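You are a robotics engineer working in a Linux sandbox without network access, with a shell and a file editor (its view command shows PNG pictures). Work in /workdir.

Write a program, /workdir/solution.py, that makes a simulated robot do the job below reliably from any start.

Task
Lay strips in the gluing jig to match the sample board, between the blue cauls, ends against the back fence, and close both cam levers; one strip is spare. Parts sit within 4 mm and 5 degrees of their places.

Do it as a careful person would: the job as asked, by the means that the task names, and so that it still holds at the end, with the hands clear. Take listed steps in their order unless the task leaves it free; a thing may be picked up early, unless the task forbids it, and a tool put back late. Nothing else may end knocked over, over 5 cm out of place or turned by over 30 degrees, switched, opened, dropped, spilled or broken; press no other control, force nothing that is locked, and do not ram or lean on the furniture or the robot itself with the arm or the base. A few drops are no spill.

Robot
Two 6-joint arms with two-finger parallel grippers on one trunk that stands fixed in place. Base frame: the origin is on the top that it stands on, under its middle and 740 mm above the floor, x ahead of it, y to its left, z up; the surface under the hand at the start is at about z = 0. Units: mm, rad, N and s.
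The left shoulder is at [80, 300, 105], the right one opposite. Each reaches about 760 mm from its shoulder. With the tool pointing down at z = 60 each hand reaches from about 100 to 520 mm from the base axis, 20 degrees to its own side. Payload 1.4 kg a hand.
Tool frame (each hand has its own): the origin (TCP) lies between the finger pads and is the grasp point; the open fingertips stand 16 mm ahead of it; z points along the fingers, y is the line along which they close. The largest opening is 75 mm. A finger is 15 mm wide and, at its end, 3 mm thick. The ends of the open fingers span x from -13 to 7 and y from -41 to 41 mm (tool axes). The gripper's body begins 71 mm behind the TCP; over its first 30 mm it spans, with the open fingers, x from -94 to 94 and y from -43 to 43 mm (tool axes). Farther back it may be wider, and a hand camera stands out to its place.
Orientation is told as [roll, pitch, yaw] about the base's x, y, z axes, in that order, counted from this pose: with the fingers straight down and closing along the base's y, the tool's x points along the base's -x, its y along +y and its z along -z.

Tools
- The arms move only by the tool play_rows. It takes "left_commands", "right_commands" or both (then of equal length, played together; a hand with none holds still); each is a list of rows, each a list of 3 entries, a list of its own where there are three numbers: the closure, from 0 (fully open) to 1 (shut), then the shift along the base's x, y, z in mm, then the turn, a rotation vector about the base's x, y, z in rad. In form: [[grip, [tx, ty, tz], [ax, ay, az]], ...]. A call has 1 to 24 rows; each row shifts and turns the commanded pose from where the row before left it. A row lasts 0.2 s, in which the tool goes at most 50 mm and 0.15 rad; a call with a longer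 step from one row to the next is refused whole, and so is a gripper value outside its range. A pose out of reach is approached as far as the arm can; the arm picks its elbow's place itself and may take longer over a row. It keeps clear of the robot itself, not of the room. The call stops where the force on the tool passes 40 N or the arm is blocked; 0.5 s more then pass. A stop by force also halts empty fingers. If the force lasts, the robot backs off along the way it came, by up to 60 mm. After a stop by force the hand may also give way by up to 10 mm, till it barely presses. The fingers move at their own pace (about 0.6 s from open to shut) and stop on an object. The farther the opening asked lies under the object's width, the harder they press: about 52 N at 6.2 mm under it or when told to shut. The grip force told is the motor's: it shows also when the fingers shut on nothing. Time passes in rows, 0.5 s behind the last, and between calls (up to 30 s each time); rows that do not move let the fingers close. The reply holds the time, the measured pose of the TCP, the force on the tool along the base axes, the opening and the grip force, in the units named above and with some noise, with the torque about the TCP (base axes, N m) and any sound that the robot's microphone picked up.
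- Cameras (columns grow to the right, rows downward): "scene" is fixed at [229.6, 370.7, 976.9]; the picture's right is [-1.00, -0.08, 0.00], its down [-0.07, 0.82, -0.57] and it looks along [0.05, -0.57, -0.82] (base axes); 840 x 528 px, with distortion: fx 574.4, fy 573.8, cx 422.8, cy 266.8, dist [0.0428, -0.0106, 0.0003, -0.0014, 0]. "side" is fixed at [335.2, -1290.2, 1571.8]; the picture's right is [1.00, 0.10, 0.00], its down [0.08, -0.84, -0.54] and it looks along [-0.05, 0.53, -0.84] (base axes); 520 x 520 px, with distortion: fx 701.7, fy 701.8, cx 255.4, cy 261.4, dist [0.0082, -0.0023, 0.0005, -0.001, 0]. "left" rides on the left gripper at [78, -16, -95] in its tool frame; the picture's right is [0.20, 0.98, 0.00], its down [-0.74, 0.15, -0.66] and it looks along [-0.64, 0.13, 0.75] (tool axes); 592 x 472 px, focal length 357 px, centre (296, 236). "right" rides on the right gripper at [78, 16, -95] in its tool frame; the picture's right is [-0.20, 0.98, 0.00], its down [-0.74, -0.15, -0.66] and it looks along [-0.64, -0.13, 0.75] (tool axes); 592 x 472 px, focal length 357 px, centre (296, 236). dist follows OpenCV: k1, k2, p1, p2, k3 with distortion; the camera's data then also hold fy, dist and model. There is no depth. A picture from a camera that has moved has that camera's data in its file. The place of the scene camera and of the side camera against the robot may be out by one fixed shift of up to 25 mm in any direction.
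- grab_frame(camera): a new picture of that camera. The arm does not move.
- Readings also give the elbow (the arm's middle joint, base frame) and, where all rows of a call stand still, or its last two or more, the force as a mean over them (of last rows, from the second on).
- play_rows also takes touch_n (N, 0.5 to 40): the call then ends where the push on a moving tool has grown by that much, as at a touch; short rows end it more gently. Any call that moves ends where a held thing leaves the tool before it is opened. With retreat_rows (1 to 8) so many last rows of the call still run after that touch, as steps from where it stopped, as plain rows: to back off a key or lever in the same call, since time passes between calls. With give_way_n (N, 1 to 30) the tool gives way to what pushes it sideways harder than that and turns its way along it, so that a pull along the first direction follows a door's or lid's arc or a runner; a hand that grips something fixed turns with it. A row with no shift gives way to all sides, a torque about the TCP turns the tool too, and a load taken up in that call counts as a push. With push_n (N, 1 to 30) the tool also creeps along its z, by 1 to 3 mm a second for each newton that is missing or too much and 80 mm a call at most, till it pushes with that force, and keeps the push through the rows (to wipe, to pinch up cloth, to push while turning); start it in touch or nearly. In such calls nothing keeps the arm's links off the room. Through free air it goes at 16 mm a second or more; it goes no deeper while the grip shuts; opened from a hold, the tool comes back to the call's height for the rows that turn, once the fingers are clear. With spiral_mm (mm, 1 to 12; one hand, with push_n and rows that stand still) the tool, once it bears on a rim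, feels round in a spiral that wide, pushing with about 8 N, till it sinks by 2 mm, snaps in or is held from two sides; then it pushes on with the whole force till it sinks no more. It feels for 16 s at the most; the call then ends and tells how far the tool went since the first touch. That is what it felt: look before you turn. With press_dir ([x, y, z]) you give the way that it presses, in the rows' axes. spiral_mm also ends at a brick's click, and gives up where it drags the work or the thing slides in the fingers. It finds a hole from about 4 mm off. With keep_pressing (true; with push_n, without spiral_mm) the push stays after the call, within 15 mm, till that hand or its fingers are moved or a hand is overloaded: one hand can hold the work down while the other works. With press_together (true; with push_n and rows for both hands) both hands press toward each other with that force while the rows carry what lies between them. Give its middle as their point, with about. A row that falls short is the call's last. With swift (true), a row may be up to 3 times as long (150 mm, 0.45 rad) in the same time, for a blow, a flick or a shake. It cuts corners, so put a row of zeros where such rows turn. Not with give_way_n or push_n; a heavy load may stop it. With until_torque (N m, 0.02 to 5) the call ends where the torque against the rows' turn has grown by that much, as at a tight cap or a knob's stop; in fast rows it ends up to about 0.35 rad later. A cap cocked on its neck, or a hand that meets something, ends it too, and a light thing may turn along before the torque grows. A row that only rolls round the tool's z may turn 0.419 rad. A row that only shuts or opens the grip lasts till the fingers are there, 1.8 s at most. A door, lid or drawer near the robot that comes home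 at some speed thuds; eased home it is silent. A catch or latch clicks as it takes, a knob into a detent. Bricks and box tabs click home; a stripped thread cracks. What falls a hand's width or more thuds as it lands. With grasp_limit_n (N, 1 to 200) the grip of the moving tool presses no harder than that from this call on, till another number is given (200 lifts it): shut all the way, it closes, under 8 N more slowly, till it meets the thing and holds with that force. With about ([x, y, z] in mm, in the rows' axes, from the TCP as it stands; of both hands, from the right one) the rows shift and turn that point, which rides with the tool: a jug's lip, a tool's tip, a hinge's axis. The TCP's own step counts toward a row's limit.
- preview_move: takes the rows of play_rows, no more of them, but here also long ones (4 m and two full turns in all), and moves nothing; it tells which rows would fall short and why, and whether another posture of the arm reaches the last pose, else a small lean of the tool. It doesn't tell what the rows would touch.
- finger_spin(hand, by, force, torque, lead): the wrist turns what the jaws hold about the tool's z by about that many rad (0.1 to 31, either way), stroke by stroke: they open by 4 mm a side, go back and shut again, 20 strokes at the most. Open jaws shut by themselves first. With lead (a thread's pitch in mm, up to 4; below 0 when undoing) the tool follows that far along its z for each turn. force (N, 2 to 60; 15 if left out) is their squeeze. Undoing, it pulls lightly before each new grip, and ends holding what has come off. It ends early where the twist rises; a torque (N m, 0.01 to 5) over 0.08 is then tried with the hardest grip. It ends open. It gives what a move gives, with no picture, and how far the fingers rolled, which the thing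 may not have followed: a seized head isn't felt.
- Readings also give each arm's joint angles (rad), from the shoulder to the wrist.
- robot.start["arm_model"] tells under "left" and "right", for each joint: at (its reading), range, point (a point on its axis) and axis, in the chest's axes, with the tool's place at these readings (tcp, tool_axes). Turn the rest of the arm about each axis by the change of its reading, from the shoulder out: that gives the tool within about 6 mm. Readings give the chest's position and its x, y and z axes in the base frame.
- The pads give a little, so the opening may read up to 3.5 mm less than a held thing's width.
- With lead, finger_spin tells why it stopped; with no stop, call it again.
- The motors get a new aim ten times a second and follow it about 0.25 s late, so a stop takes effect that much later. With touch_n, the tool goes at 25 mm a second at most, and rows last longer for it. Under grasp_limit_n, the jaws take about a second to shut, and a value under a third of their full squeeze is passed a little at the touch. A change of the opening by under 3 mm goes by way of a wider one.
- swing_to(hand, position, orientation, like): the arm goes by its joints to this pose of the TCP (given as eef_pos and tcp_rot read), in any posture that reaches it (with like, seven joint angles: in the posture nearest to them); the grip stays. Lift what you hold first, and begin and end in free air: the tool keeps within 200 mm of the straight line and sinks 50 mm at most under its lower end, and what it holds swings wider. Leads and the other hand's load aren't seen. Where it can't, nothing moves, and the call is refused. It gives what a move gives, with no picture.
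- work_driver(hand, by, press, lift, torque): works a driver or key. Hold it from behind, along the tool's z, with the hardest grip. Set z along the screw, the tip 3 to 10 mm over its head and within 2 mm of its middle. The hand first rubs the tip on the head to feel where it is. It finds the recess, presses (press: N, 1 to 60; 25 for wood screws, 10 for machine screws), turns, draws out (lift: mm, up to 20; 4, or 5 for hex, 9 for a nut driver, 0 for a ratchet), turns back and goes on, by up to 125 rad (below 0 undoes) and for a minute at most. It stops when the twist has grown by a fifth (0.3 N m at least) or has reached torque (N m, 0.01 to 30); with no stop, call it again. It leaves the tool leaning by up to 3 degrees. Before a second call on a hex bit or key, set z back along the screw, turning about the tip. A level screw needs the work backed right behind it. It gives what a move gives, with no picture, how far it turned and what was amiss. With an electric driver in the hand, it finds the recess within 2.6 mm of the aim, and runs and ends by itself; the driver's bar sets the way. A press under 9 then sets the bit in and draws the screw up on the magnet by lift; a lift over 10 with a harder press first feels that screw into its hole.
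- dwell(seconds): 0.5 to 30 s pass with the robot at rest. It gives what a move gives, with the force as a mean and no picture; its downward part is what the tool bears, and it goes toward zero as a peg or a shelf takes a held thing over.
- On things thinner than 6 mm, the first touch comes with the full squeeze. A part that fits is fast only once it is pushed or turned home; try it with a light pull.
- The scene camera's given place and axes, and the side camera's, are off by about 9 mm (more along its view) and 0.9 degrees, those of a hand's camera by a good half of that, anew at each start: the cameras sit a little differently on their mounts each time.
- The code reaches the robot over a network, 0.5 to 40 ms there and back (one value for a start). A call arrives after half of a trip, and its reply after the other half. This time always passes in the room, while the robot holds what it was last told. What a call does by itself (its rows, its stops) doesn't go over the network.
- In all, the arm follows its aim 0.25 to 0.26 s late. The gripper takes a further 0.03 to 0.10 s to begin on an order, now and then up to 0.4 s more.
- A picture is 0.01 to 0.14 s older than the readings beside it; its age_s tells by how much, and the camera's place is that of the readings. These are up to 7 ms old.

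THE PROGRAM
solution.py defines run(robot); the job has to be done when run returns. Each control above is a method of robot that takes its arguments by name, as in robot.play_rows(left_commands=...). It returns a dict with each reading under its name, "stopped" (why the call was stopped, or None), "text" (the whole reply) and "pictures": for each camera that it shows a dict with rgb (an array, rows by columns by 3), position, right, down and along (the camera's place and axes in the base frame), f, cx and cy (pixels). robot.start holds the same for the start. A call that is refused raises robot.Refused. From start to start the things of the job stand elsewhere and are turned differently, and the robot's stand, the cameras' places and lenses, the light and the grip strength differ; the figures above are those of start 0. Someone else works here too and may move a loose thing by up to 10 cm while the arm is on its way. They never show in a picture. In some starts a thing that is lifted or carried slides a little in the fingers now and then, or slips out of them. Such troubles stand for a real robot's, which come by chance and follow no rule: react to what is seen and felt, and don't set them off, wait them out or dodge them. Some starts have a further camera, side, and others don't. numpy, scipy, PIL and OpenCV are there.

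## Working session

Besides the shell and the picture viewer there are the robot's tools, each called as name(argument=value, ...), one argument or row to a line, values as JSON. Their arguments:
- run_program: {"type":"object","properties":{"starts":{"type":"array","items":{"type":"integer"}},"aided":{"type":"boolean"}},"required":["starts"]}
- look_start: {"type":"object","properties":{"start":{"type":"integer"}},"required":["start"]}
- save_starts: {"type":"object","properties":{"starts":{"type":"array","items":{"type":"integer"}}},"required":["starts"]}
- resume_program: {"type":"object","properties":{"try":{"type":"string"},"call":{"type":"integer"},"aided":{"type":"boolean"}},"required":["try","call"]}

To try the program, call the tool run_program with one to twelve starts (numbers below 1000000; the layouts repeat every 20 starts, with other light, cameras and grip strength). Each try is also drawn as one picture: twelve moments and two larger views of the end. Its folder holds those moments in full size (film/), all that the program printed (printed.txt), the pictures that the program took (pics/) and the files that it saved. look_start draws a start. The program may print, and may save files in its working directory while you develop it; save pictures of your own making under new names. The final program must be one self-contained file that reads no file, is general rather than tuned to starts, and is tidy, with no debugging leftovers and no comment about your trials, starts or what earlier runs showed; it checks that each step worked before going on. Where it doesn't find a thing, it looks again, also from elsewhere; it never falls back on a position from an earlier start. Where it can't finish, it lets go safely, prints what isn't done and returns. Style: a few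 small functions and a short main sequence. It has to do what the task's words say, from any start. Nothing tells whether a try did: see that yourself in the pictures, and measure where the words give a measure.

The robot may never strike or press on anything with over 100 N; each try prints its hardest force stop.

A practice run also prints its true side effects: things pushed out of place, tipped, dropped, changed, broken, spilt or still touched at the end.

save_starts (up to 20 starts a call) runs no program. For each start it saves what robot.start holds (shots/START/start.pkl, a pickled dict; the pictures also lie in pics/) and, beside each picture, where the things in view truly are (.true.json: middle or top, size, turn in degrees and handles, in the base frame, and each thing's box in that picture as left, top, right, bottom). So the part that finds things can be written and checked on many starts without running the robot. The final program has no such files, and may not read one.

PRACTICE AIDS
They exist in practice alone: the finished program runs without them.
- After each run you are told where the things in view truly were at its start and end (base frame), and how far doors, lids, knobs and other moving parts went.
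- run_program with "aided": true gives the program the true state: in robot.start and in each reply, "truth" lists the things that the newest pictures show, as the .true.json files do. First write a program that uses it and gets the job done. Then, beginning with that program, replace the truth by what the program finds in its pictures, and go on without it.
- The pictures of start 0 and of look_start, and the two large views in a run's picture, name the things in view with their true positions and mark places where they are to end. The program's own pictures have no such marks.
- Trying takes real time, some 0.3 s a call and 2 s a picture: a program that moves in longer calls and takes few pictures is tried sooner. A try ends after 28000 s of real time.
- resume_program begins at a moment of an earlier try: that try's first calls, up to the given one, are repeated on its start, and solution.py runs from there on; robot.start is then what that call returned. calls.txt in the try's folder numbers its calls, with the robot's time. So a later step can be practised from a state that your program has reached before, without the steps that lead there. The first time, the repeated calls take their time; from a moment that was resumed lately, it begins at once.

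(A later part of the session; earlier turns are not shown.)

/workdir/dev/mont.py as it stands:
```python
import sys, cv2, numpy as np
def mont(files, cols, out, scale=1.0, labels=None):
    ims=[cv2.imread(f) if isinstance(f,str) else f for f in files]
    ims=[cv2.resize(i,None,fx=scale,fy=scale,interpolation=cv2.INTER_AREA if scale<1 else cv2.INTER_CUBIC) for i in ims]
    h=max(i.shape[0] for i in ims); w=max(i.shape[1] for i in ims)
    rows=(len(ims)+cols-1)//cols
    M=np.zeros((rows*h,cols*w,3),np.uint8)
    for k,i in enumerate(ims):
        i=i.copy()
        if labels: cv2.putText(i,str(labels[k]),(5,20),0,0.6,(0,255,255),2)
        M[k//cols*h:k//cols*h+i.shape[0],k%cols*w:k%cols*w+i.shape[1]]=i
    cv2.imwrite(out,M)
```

View /workdir/view/m0.png

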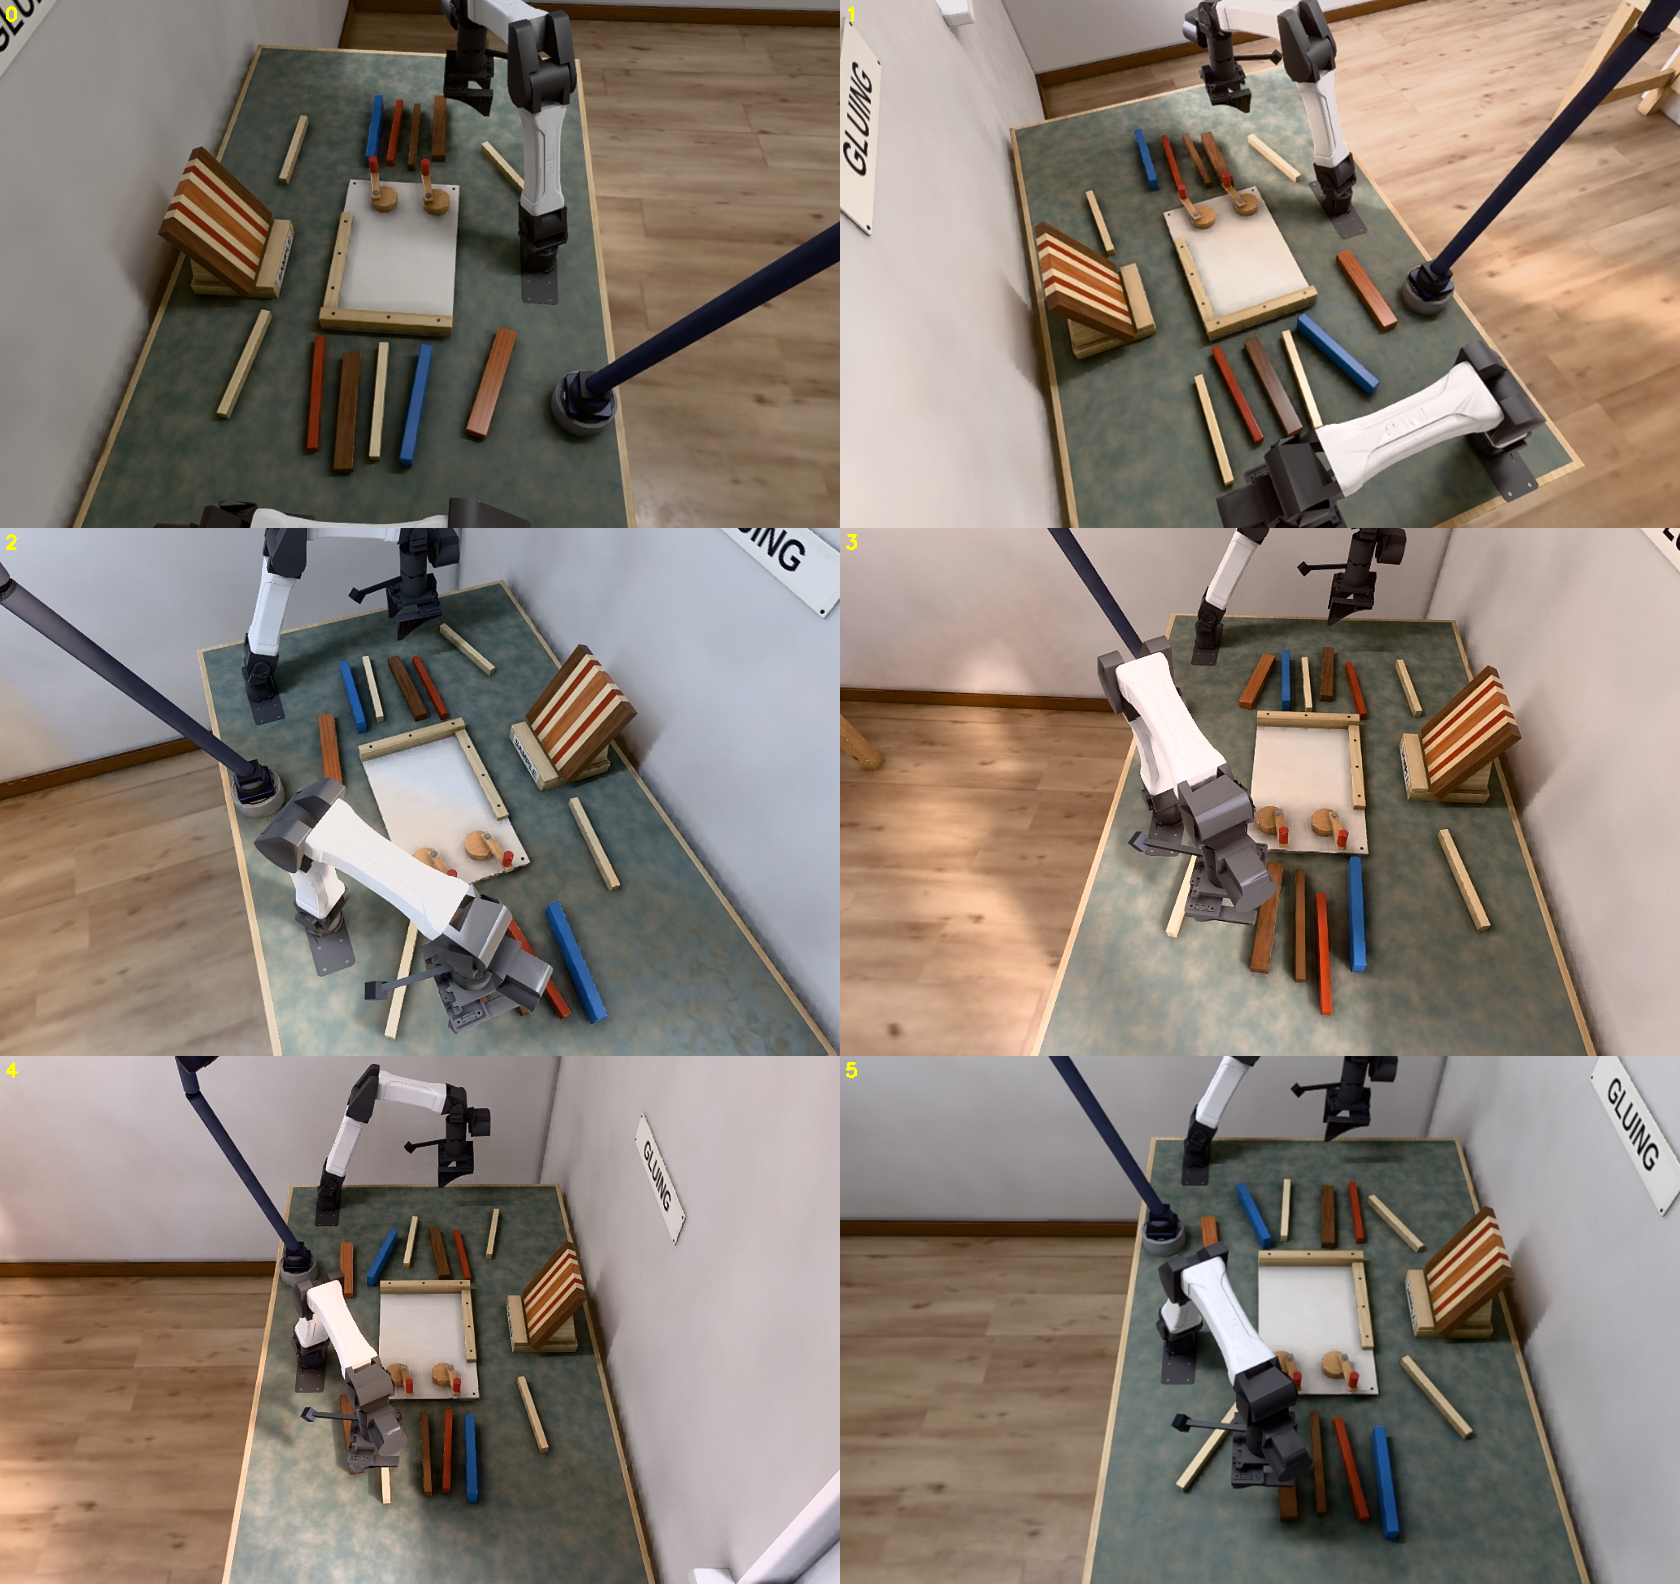

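View /workdir/view/m6.png

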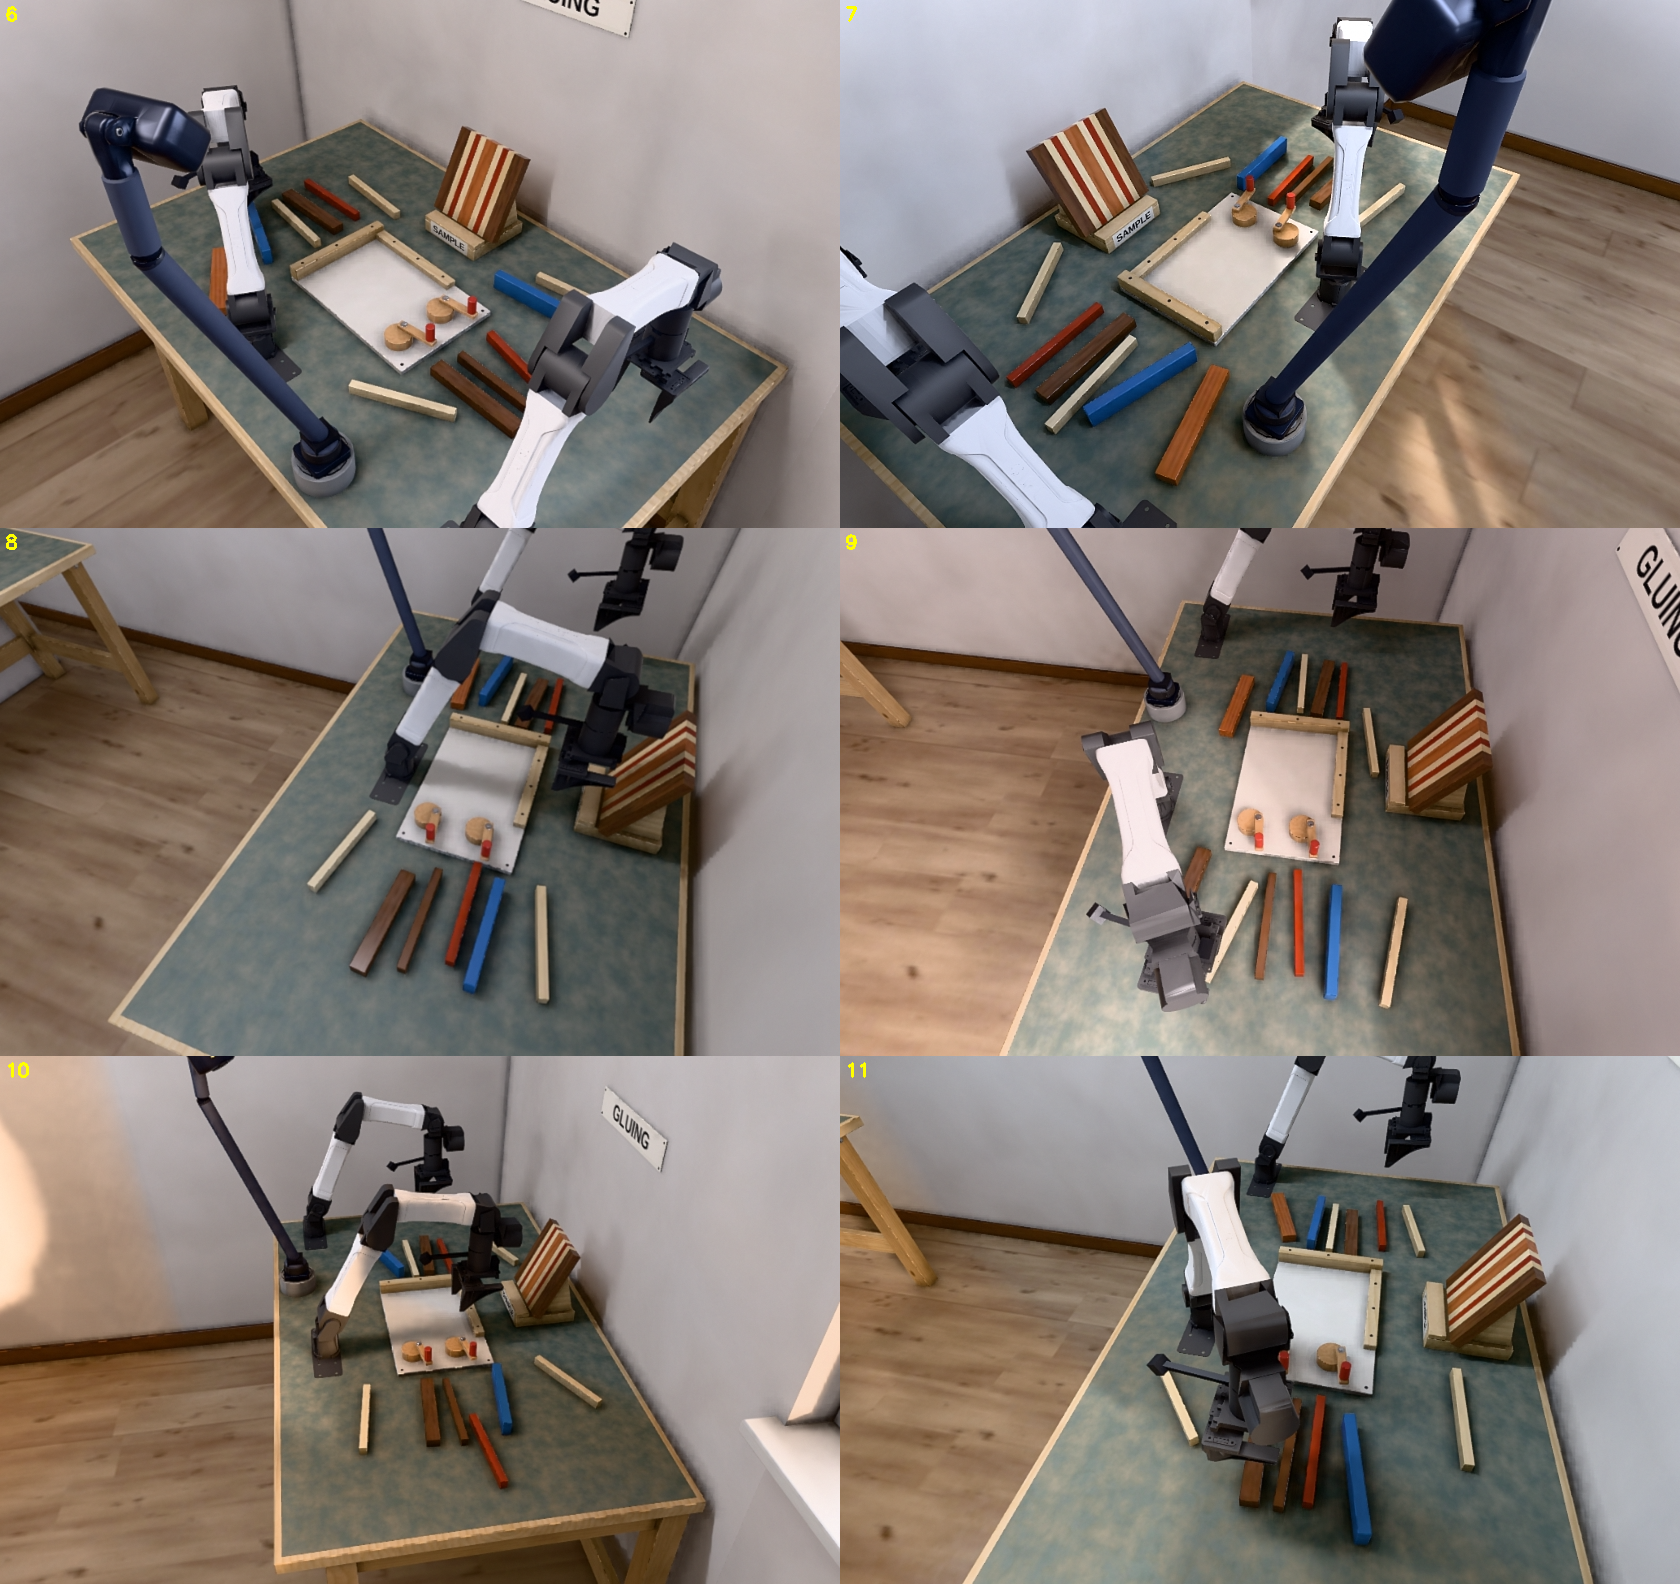

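View /workdir/view/m12.png

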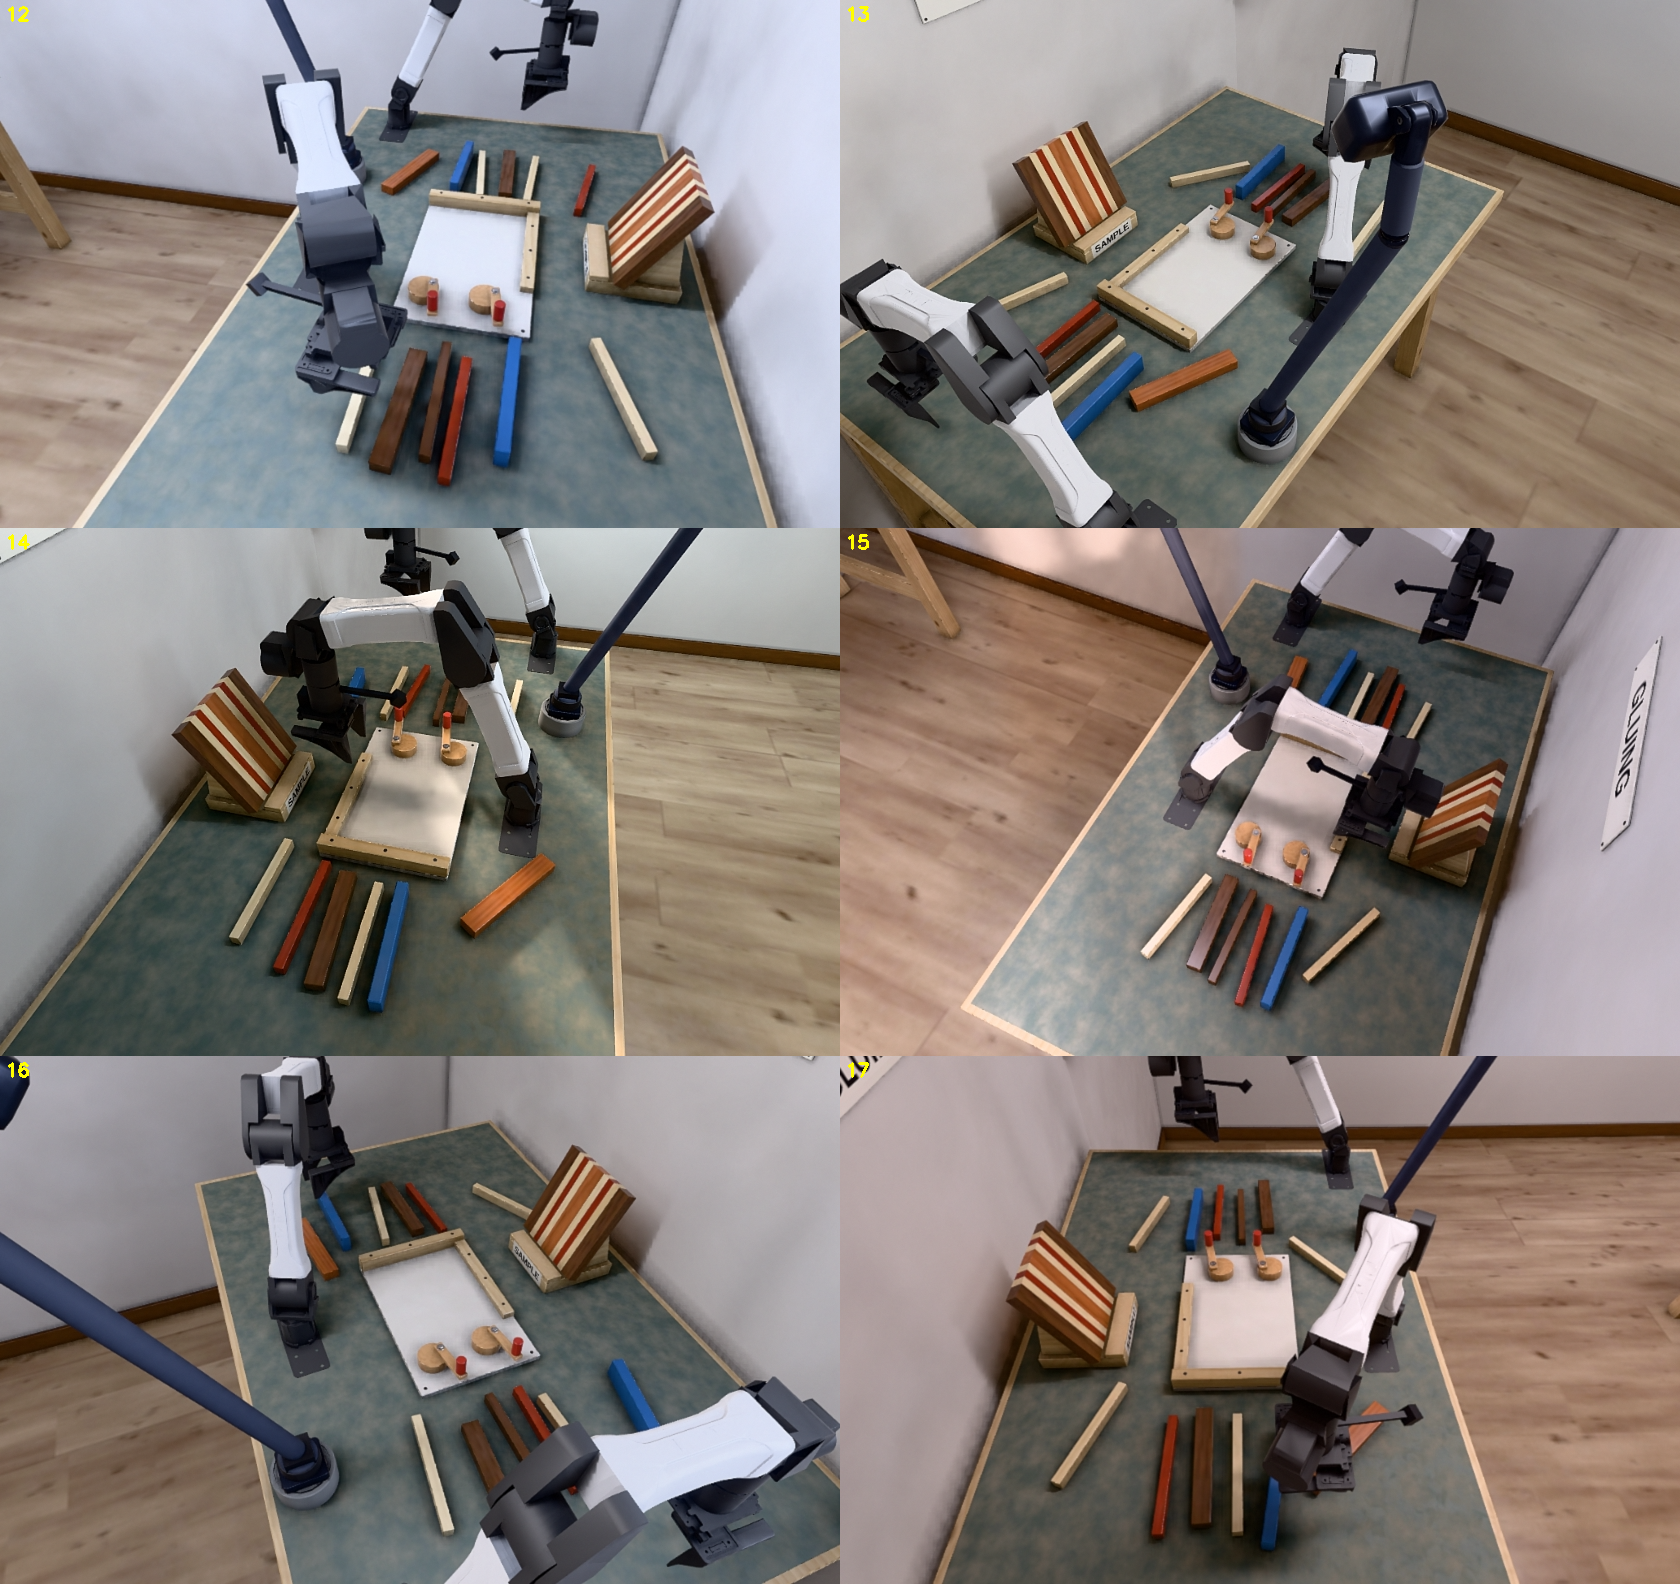

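```bash
cd /workdir; cat shots/8/pics/000_right.true.json | python3 -m json.tool | tr -d ' \n' | sed 's/},{/\n/g'; echo; cat shots/*/pics/*.true.json | grep -o '"name": "[^"]*"' | sort | uniq -c; python3 -c "import scipy, cv2, numpy; print(scipy.__version__, cv2.__version__, numpy.__version__)"; python3 -c "import matplotlib; print(matplotlib.__version__)"; free -g
```

```text
{"time_s":0.0,"things":[{"name":"bluecaul","centre":[186.0,75.0,20.0],"size":[20.0,200.0,40.0],"yaw":-7.0,"tilt":0,"foot_top_z":[0.0,40.0]
"name":"widewalnutstrip","centre":[175.0,-652.0,11.0],"size":[30.0,200.0,22.0],"yaw":-3.0,"tilt":0,"foot_top_z":[0.0,22.0]
"name":"narrowmaplestrip","centre":[248.0,19.0,11.0],"size":[16.0,200.0,22.0],"yaw":-1.0,"tilt":0,"foot_top_z":[0.0,22.0]
"name":"narrowpadaukstrip","centre":[304.0,-586.0,11.0],"size":[16.0,200.0,22.0],"yaw":2.0,"tilt":0,"foot_top_z":[0.0,22.0]
"name":"narrowmaplestrip","centre":[467.0,11.0,11.0],"size":[16.0,200.0,22.0],"yaw":-3.0,"tilt":0,"foot_top_z":[0.0,22.0]
"name":"widecherrystrip","centre":[110.0,43.0,11.0],"size":[34.0,200.0,22.0],"yaw":5.0,"tilt":0,"foot_top_z":[0.0,22.0]
"name":"narrowmaplestrip","centre":[40.0,-544.0,11.0],"size":[16.0,200.0,22.0],"yaw":-10.0,"tilt":0,"foot_top_z":[0.0,22.0]
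"name":"narrowpadaukstrip","centre":[348.0,30.0,11.0],"size":[16.0,200.0,22.0],"yaw":2.0,"tilt":0,"foot_top_z":[0.0,22.0]
"name":"narrowmaplestrip","centre":[444.0,-592.0,11.0],"size":[16.0,200.0,22.0],"yaw":12.0,"tilt":0,"foot_top_z":[0.0,22.0],"box":[0,189,13,214]
"name":"widewalnutstrip","centre":[295.0,14.0,11.0],"size":[30.0,200.0,22.0],"yaw":-4.0,"tilt":0,"foot_top_z":[0.0,22.0]
"name":"bluecaul","centre":[350.0,-616.0,20.0],"size":[20.0,200.0,40.0],"yaw":1.0,"tilt":0,"foot_top_z":[0.0,40.0]
"name":"stripedsampleboard","centre":[553.0,-255.0,125.0],"size":[190.0,200.0,22.0],"yaw":-90.0,"tilt":65,"foot_top_z":[30.0,221.0],"box":[237,233,592,472]
"name":"farcamlever","centre":[289.0,-430.0,31.0],"handles":[[309.0,-479.0,64.0]],"moves":"turns","axis":[0.0,0.0,-1.0],"pivot":[298.0,-416.0,24.0],"now":0.0,"shut_open":[0.0,100.0]
"name":"nearcamlever","centre":[179.0,-430.0,31.0],"handles":[[199.0,-479.0,64.0]],"moves":"turns","axis":[0.0,0.0,-1.0],"pivot":[188.0,-416.0,24.0],"now":0.0,"shut_open":[0.0,100.0]
"name":"narrowwalnutstrip","centre":[235.0,-625.0,11.0],"size":[16.0,200.0,22.0],"yaw":1.0,"tilt":0,"foot_top_z":[0.0,22.0]}]}
    160 "name": "blue caul"
     80 "name": "far cam lever"
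    320 "name": "narrow maple strip"
    160 "name": "narrow padauk strip"
     80 "name": "narrow walnut strip"
     80 "name": "near cam lever"
     16 "name": "striped sample board"
     80 "name": "wide cherry strip"
    160 "name": "wide walnut strip"
1.16.1 4.12.0 2.3.5
               total        used        free      shared  buff/cache   available
Mem:               3           0           3           0           0           3
Swap:              0           0           0Traceback (most recent call last):
  File "<string>", line 1, in <module>
    import matplotlib; print(matplotlib.__version__)
    ^^^^^^^^^^^^^^^^^
ModuleNotFoundError: No module named 'matplotlib'
```

```bash
cd /workdir; cat > solution.py <<'E'
import numpy as np, pickle, os, sys, time
from scipy.spatial.transform import Rotation as Rot
LOG=[]
def rec(tag,r):
    LOG.append((tag,r)); return r
def rows_to(p0,R0,p1,R1,grip,still=0):
    d=np.array(p1,float)-p0; rv=(R1*R0.inv()).as_rotvec()
    n=int(max(1,np.ceil(np.linalg.norm(d)/40),np.ceil(np.linalg.norm(rv)/0.12)))
    return [[grip,list(d/n),list(rv/n)]]*n+[[grip,[0,0,0],[0,0,0]]]*still
def run(robot):
    print(os.getcwd(), os.listdir('.'), os.path.exists('/workdir/dev'), [a for a in dir(robot) if not a.startswith('_')])
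    s=rec('start',robot.start)
    p=np.array(s['right_eef_pos']); R=Rot.from_euler('xyz',s['right_tcp_rot'])
    first=True
    for tgt,e,g in [((250,-450,200),(0,0,0),0),((250,-300,200),(0,0,0),0),((330,-280,120),(0,0,0),0.3),((330,-280,60),(0,0,0),0.6),((330,-280,60),(0,-0.4,0),1.0),((330,-330,150),(0,0,-1.57),0),((330,-330,150),(0,0,0),0),((330,-250,150),(0,0,1.57),0)]:
        R1=Rot.from_euler('xyz',e)
        rows=rows_to(p,R,tgt,R1,g)
        t=time.time()
        if first: print(robot.preview_move(right_commands=rows))
        r=rec('move',robot.play_rows(right_commands=rows))
        print('cmd',tgt,e,'got',r['right_eef_pos'],r['right_tcp_rot'],r['right_force'],r['right_width'],list(r['pictures']),r['clock'],time.time()-t)
        if first: print(r['text']); print([k for k in r])
        r=rec('still',robot.play_rows(right_commands=[[g,[0,0,0],[0,0,0]]]*2))
        print('   still',r['right_eef_pos'],r['right_tcp_rot'],r['right_force'],r['right_width'],r['clock'])
        t=time.time()
        r=rec('pic',robot.grab_frame(camera='right'))
        if first: print(r['text'][:600]); print([k for k in r], time.time()-t)
        first=False
        p=np.array(tgt,float); R=R1
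    pickle.dump(LOG,open('log.pkl','wb'))
E
```

```text
(no output)
```

run_program(
  starts=[0],
  aided=true,
)

```text
start 0: the program ran to its end; ended at 24 s after 25 calls; force stops 0; side effects: none; picture: runs/003_start0/film.png
truly, at the start (base frame, mm): blue caul middle [277.0, 19.0, 20.0], turned -5.0 degrees; wide walnut strip middle [279.0, -656.0, 11.0], turned 2.0 degrees; narrow maple strip middle [341.0, 13.0, 11.0], turned 2.0 degrees; narrow padauk strip middle [381.0, -635.0, 11.0], turned 179.0 degrees; narrow maple strip middle [584.0, -38.0, 11.0], turned -8.0 degrees; wide cherry strip middle [150.0, -34.0, 11.0], turned -16.0 degrees; narrow maple strip middle [117.0, -522.0, 11.0], turned 35.0 degrees; narrow padauk strip middle [450.0, 7.0, 11.0], turned 7.0 degrees; narrow maple strip middle [603.0, -562.0, 11.0], turned -3.0 degrees; wide walnut strip middle [392.0, 36.0, 11.0], turned 4.0 degrees; blue caul middle [427.0, -627.0, 20.0], turned 1.0 degrees; narrow walnut strip middle [335.0, -625.0, 11.0], turned 1.0 degrees; near cam lever middle [279.0, -430.0, 31.0], turned to 0.0 degrees (shut 0.0, open 100.0); far cam lever middle [389.0, -430.0, 31.0], turned to 0.0 degrees (shut 0.0, open 100.0)
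truly, at the end (base frame, mm): blue caul middle [277.0, 19.0, 20.0], turned -5.0 degrees; wide walnut strip middle [279.0, -656.0, 11.0], turned 2.0 degrees; narrow maple strip middle [341.0, 13.0, 11.0], turned 2.0 degrees; narrow padauk strip middle [381.0, -635.0, 11.0], turned 179.0 degrees; narrow maple strip middle [584.0, -38.0, 11.0], turned -8.0 degrees; wide cherry strip middle [150.0, -34.0, 11.0], turned -16.0 degrees; narrow maple strip middle [117.0, -522.0, 11.0], turned 35.0 degrees; narrow padauk strip middle [450.0, 7.0, 11.0], turned 7.0 degrees; narrow maple strip middle [603.0, -562.0, 11.0], turned -3.0 degrees; wide walnut strip middle [392.0, 36.0, 11.0], turned 4.0 degrees; blue caul middle [427.0, -627.0, 20.0], turned 1.0 degrees; near cam lever middle [279.0, -430.0, 31.0], turned to 0.0 degrees (shut 0.0, open 100.0); far cam lever middle [389.0, -430.0, 31.0], turned to 0.0 degrees (shut 0.0, open 100.0); narrow walnut strip middle [335.0, -625.0, 11.0], turned 1.0 degrees; striped sample board middle [653.0, -255.0, 125.0], turned -90.0 degrees
truly, parts that move: near cam lever turns from 0 (shut) to 100 (open) degrees: 0 at the start, 0 to 0 on the way, 0 at the end; far cam lever turns from 0 (shut) to 100 (open) degrees: 0 at the start, 0 to 0 on the way, 0 at the end
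99, 0.0, 1.511, 1.517, 1.576, -0.731]
right_elbow: [95.6, -331.4, 368.7]
right hand out of reach, approached as far as the arm can: row 5 (row 5: joint 4 at its end (1 is at the shoulder); short by 12.0 mm and 0.0 rad)
right joints allow a turn about the tool's z of: [2.967, -1.396]
chest position: [-0.0, -0.0, 105.0]
chest axes: [[1.0, 0.0, 0.0], [0.0, 1.0, 0.0], [0.0, 0.0, 1.0]]
['stopped', 'text', 'clock', 'left_eef_pos', 'left_tcp_rot', 'left_force', 'left_wrist_torque', 'left_width', 'left_finger_force', 'left_joint angles', 'left_elbow', 'right_eef_pos', 'right_tcp_rot', 'right_force', 'right_wrist_torque', 'right_width', 'right_finger_force', 'right_joint angles', 'right_elbow', 'right hand out of reach, approached as far as the arm can', "right joints allow a turn about the tool's z of", 'chest position', 'chest axes', 'truth', 'pictures']
   still [238.9, -494.7, 177.6] [-0.011, -0.005, 0.002] [2.0, -3.0, 1.2] 75.0 2.6
taken
['stopped', 'text', 'taken', 'truth', 'pictures'] 1.5810797214508057
cmd (250, -300, 200) (0, 0, 0) got [242.3, -370.8, 177.8] [-0.005, -0.016, 0.023] [1.8, -1.1, 1.6] 75.0 [] 4.0 1.2174227237701416
   still [242.0, -370.2, 177.6] [-0.005, -0.016, 0.011] [2.8, -0.5, 2.1] 75.0 4.9
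cmd (330, -280, 120) (0, 0, 0) got [312.7, -348.0, 101.9] [0.002, 0.005, 0.009] [0.5, -0.8, 1.3] 53.2 [] 6.1 1.2190086841583252
   still [316.6, -348.0, 101.3] [0.0, -0.01, -0.002] [-0.3, -0.1, 1.3] 53.2 7.0
cmd (330, -280, 60) (0, 0, 0) got [311.4, -347.1, 44.7] [0.005, 0.017, 0.0] [-0.2, -0.9, 2.5] 30.0 [] 8.0 0.7994649410247803
   still [318.3, -348.1, 43.1] [0.0, -0.012, 0.0] [-0.5, -0.3, 1.1] 30.0 8.9
cmd (330, -280, 60) (0, -0.4, 0) got [311.9, -346.1, 36.4] [-0.006, -0.361, -0.014] [2.3, 0.8, 0.6] 0.0 [] 10.3 1.106914758682251
   still [316.5, -345.7, 35.7] [-0.005, -0.386, -0.01] [4.1, 0.4, 0.9] 0.0 11.2
cmd (330, -330, 150) (0, 0, -1.57) got [316.9, -396.3, 124.8] [0.012, -0.023, -1.532] [-3.0, 2.1, -1.8] 75.0 [] 14.6 1.9971063137054443
   still [314.7, -395.3, 124.9] [0.0, -0.015, -1.553] [-2.1, 2.6, -2.1] 75.0 15.6
cmd (330, -330, 150) (0, 0, 0) got [314.9, -398.1, 125.4] [-0.014, -0.009, -0.047] [-1.6, -0.4, -0.8] 75.0 [] 19.0 2.093850612640381
   still [314.9, -399.1, 125.3] [-0.014, -0.007, -0.023] [-1.6, 0.1, -0.4] 75.0 19.9
cmd (330, -250, 150) (0, 0, 1.57) got [322.8, -319.2, 126.6] [-0.012, 0.002, 1.527] [3.3, -0.3, 1.3] 75.0 [] 23.3 2.4204258918762207
   still [323.6, -319.2, 126.2] [-0.012, 0.002, 1.548] [3.4, -0.4, 0.2] 75.0 24.2
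```

```bash
cd /workdir; ls -R runs/003_start0 | head -60; head -c 2500 runs/003_start0/printed.txt; cat runs/003_start0/calls.txt | cut -c1-200 | head
```

```text
runs/003_start0:
calls.txt
film
film.png
log.pkl
pics
printed.txt
solution.py

runs/003_start0/film:
00_0s.png
01_0s.png
02_6s.png
03_6s.png
04_11s.png
05_11s.png
06_19s.png
07_19s.png
08_24s.png
09_24s.png
10_24s.png
11_24s.png

runs/003_start0/pics:
000_left.json
000_left.png
000_right.json
000_right.png
000_scene.json
000_scene.png
000_side.json
000_side.png
004_right.json
004_right.png
007_right.json
007_right.png
011_right.json
011_right.png
014_right.json
014_right.png
018_right.json
018_right.png
021_right.json
021_right.png
025_right.json
025_right.png
029_right.json
029_right.png
/workdir/runs/003_start0 ['.link', 'solution.py', 'printed.txt', 'pics'] True ['Refused', 'start']
{'stopped': None, 'text': 'right hand would fall short: row 5, 6 (row 5: joint 4 at its end (1 is at the shoulder); short by 13.0 mm and 0.0 rad; no clear posture reaches the last pose from here; it does with the tool turned by [-0.262, 0.0, 0.0] rad about the base axes)', 'right hand would fall short': 'row 5, 6 (row 5: joint 4 at its end (1 is at the shoulder); short by 13.0 mm and 0.0 rad; no clear posture reaches the last pose from here; it does with the tool turned by [-0.262, 0.0, 0.0] rad about the base axes)', 'truth': [{'name': 'blue caul', 'centre': [277.0, 19.0, 20.0], 'size': [20.0, 200.0, 40.0], 'yaw': -5.0, 'tilt': 0, 'foot_top_z': [0.0, 40.0]}, {'name': 'wide walnut strip', 'centre': [279.0, -656.0, 11.0], 'size': [30.0, 200.0, 22.0], 'yaw': 2.0, 'tilt': 0, 'foot_top_z': [0.0, 22.0]}, {'name': 'narrow maple strip', 'centre': [341.0, 13.0, 11.0], 'size': [16.0, 200.0, 22.0], 'yaw': 2.0, 'tilt': 0, 'foot_top_z': [0.0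, 22.0]}, {'name': 'narrow padauk strip', 'centre': [381.0, -635.0, 11.0], 'size': [16.0, 200.0, 22.0], 'yaw': 179.0, 'tilt': 0, 'foot_top_z': [0.0, 22.0]}, {'name': 'narrow maple strip', 'centre': [584.0, -38.0, 11.0], 'size': [16.0, 200.0, 22.0], 'yaw': -8.0, 'tilt': 0, 'foot_top_z': [0.0, 22.0]}, {'name': 'wide cherry strip', 'centre': [150.0, -34.0, 11.0], 'size': [34.0, 200.0, 22.0], 'yaw': -16.0, 'tilt': 0, 'foot_top_z': [0.0, 22.0]}, {'name': 'narrow maple strip', 'centre': [117.0, -522.0, 11.0], 'size': [16.0, 200.0, 22.0], 'yaw': 35.0, 'tilt': 0, 'foot_top_z': [0.0, 22.0]}, {'name': 'narrow padauk strip', 'centre': [450.0, 7.0, 11.0], 'size': [16.0, 200.0, 22.0], 'yaw': 7.0, 'tilt': 0, 'foot_top_z': [0.0, 22.0]}, {'name': 'narrow maple strip', 'centre': [603.0, -562.0, 11.0], 'size': [16.0, 200.0, 22.0], 'yaw': -3.0, 'tilt': 0, 'foot_top_z': [0.0, 22.0]}, {'name': 'wide walnut strip', 'centre': [392.0, 36.0, 11.0], 'size': [30.0, 200.0, 22.0], 'yaw': 4.0, 'tilt': 0, 'foot_top_z': [0.0, 22.0]}, {'name': 'blue caul', 'centre': [427.0, -627.0, 20.0], 'size': [20.0, 200.0, 40.0], 'yaw': 1.0, 'tilt': 0, 'foot_top_z': [0.0, 40.0]}, {'name': 'narrow walnut strip', 'centre': [335.0, -625.0, 11.0], 'size': [16.0, 200.0, 22.0], 'yaw': 1.0, 'tilt': 0, 'foot_top_z': [0.0, 22.0]}, {'name': 'near cam lever', 'centre': [279.0, -430.0, 31.0], 'handles': [[299.0, -479.0, 64.0]], 'moves': 'turns', 'axis': [0.0, 0.0, -1.0], 'pivot': [288.0, -411 0.1 s preview_move
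2 1.6 s play_rows
3 2.6 s play_rows
4 2.6 s grab_frame
5 4.0 s play_rows
6 4.9 s play_rows
7 4.9 s grab_frame
8 6.1 s play_rows
9 7.0 s play_rows
10 7.0 s grab_frame
```

```bash
cd /workdir; python3 -c "
import sys; sys.path.insert(0,'dev')
from mont import *
import glob
f=sorted(glob.glob('runs/003_start0/pics/0*_right.png'))
mont(f,3,'view/a.png',1.0,[x[-13:] for x in f])
"; grep -A22 '^cmd (250, -450' runs/003_start0/printed.txt | cut -c1-250
```

```text
cmd (250, -450, 200) (0, 0, 0) got [239.6, -496.1, 177.5] [-0.014, -0.009, 0.015] [1.7, -1.9, 1.8] 75.0 [] 1.6 1.4058897495269775
clock: 1.6
left_eef_pos: [396.9, 293.4, 115.3]
left_tcp_rot: [-0.012, 0.012, 0.007]
left_force: [-0.1, 0.5, -0.4]
left_wrist_torque: [-0.02, 0.01, 0.05]
left_width: 74.9
left_finger_force: 0.0
left_joint angles: [0.01, 0.436, 0.0, 1.332, 1.384, 1.557, 0.017]
left_elbow: [190.9, 300.0, 344.8]
right_eef_pos: [239.6, -496.1, 177.5]
right_tcp_rot: [-0.014, -0.009, 0.015]
right_force: [1.7, -1.9, 1.8]
right_wrist_torque: [-0.04, -0.03, 0.04]
right_width: 75.0
right_finger_force: 0.1
right_joint angles: [-0.716, 0.099, 0.0, 1.511, 1.517, 1.576, -0.731]
right_elbow: [95.6, -331.4, 368.7]
right hand out of reach, approached as far as the arm can: row 5 (row 5: joint 4 at its end (1 is at the shoulder); short by 12.0 mm and 0.0 rad)
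right joints allow a turn about the tool's z of: [2.967, -1.396]
chest position: [-0.0, -0.0, 105.0]
chest axes: [[1.0, 0.0, 0.0], [0.0, 1.0, 0.0], [0.0, 0.0, 1.0]]
['stopped', 'text', 'clock', 'left_eef_pos', 'left_tcp_rot', 'left_force', 'left_wrist_torque', 'left_width', 'left_finger_force', 'left_joint angles', 'left_elbow', 'right_eef_pos', 'right_tcp_rot', 'right_force', 'right_wrist_torque', 'right_width'
```

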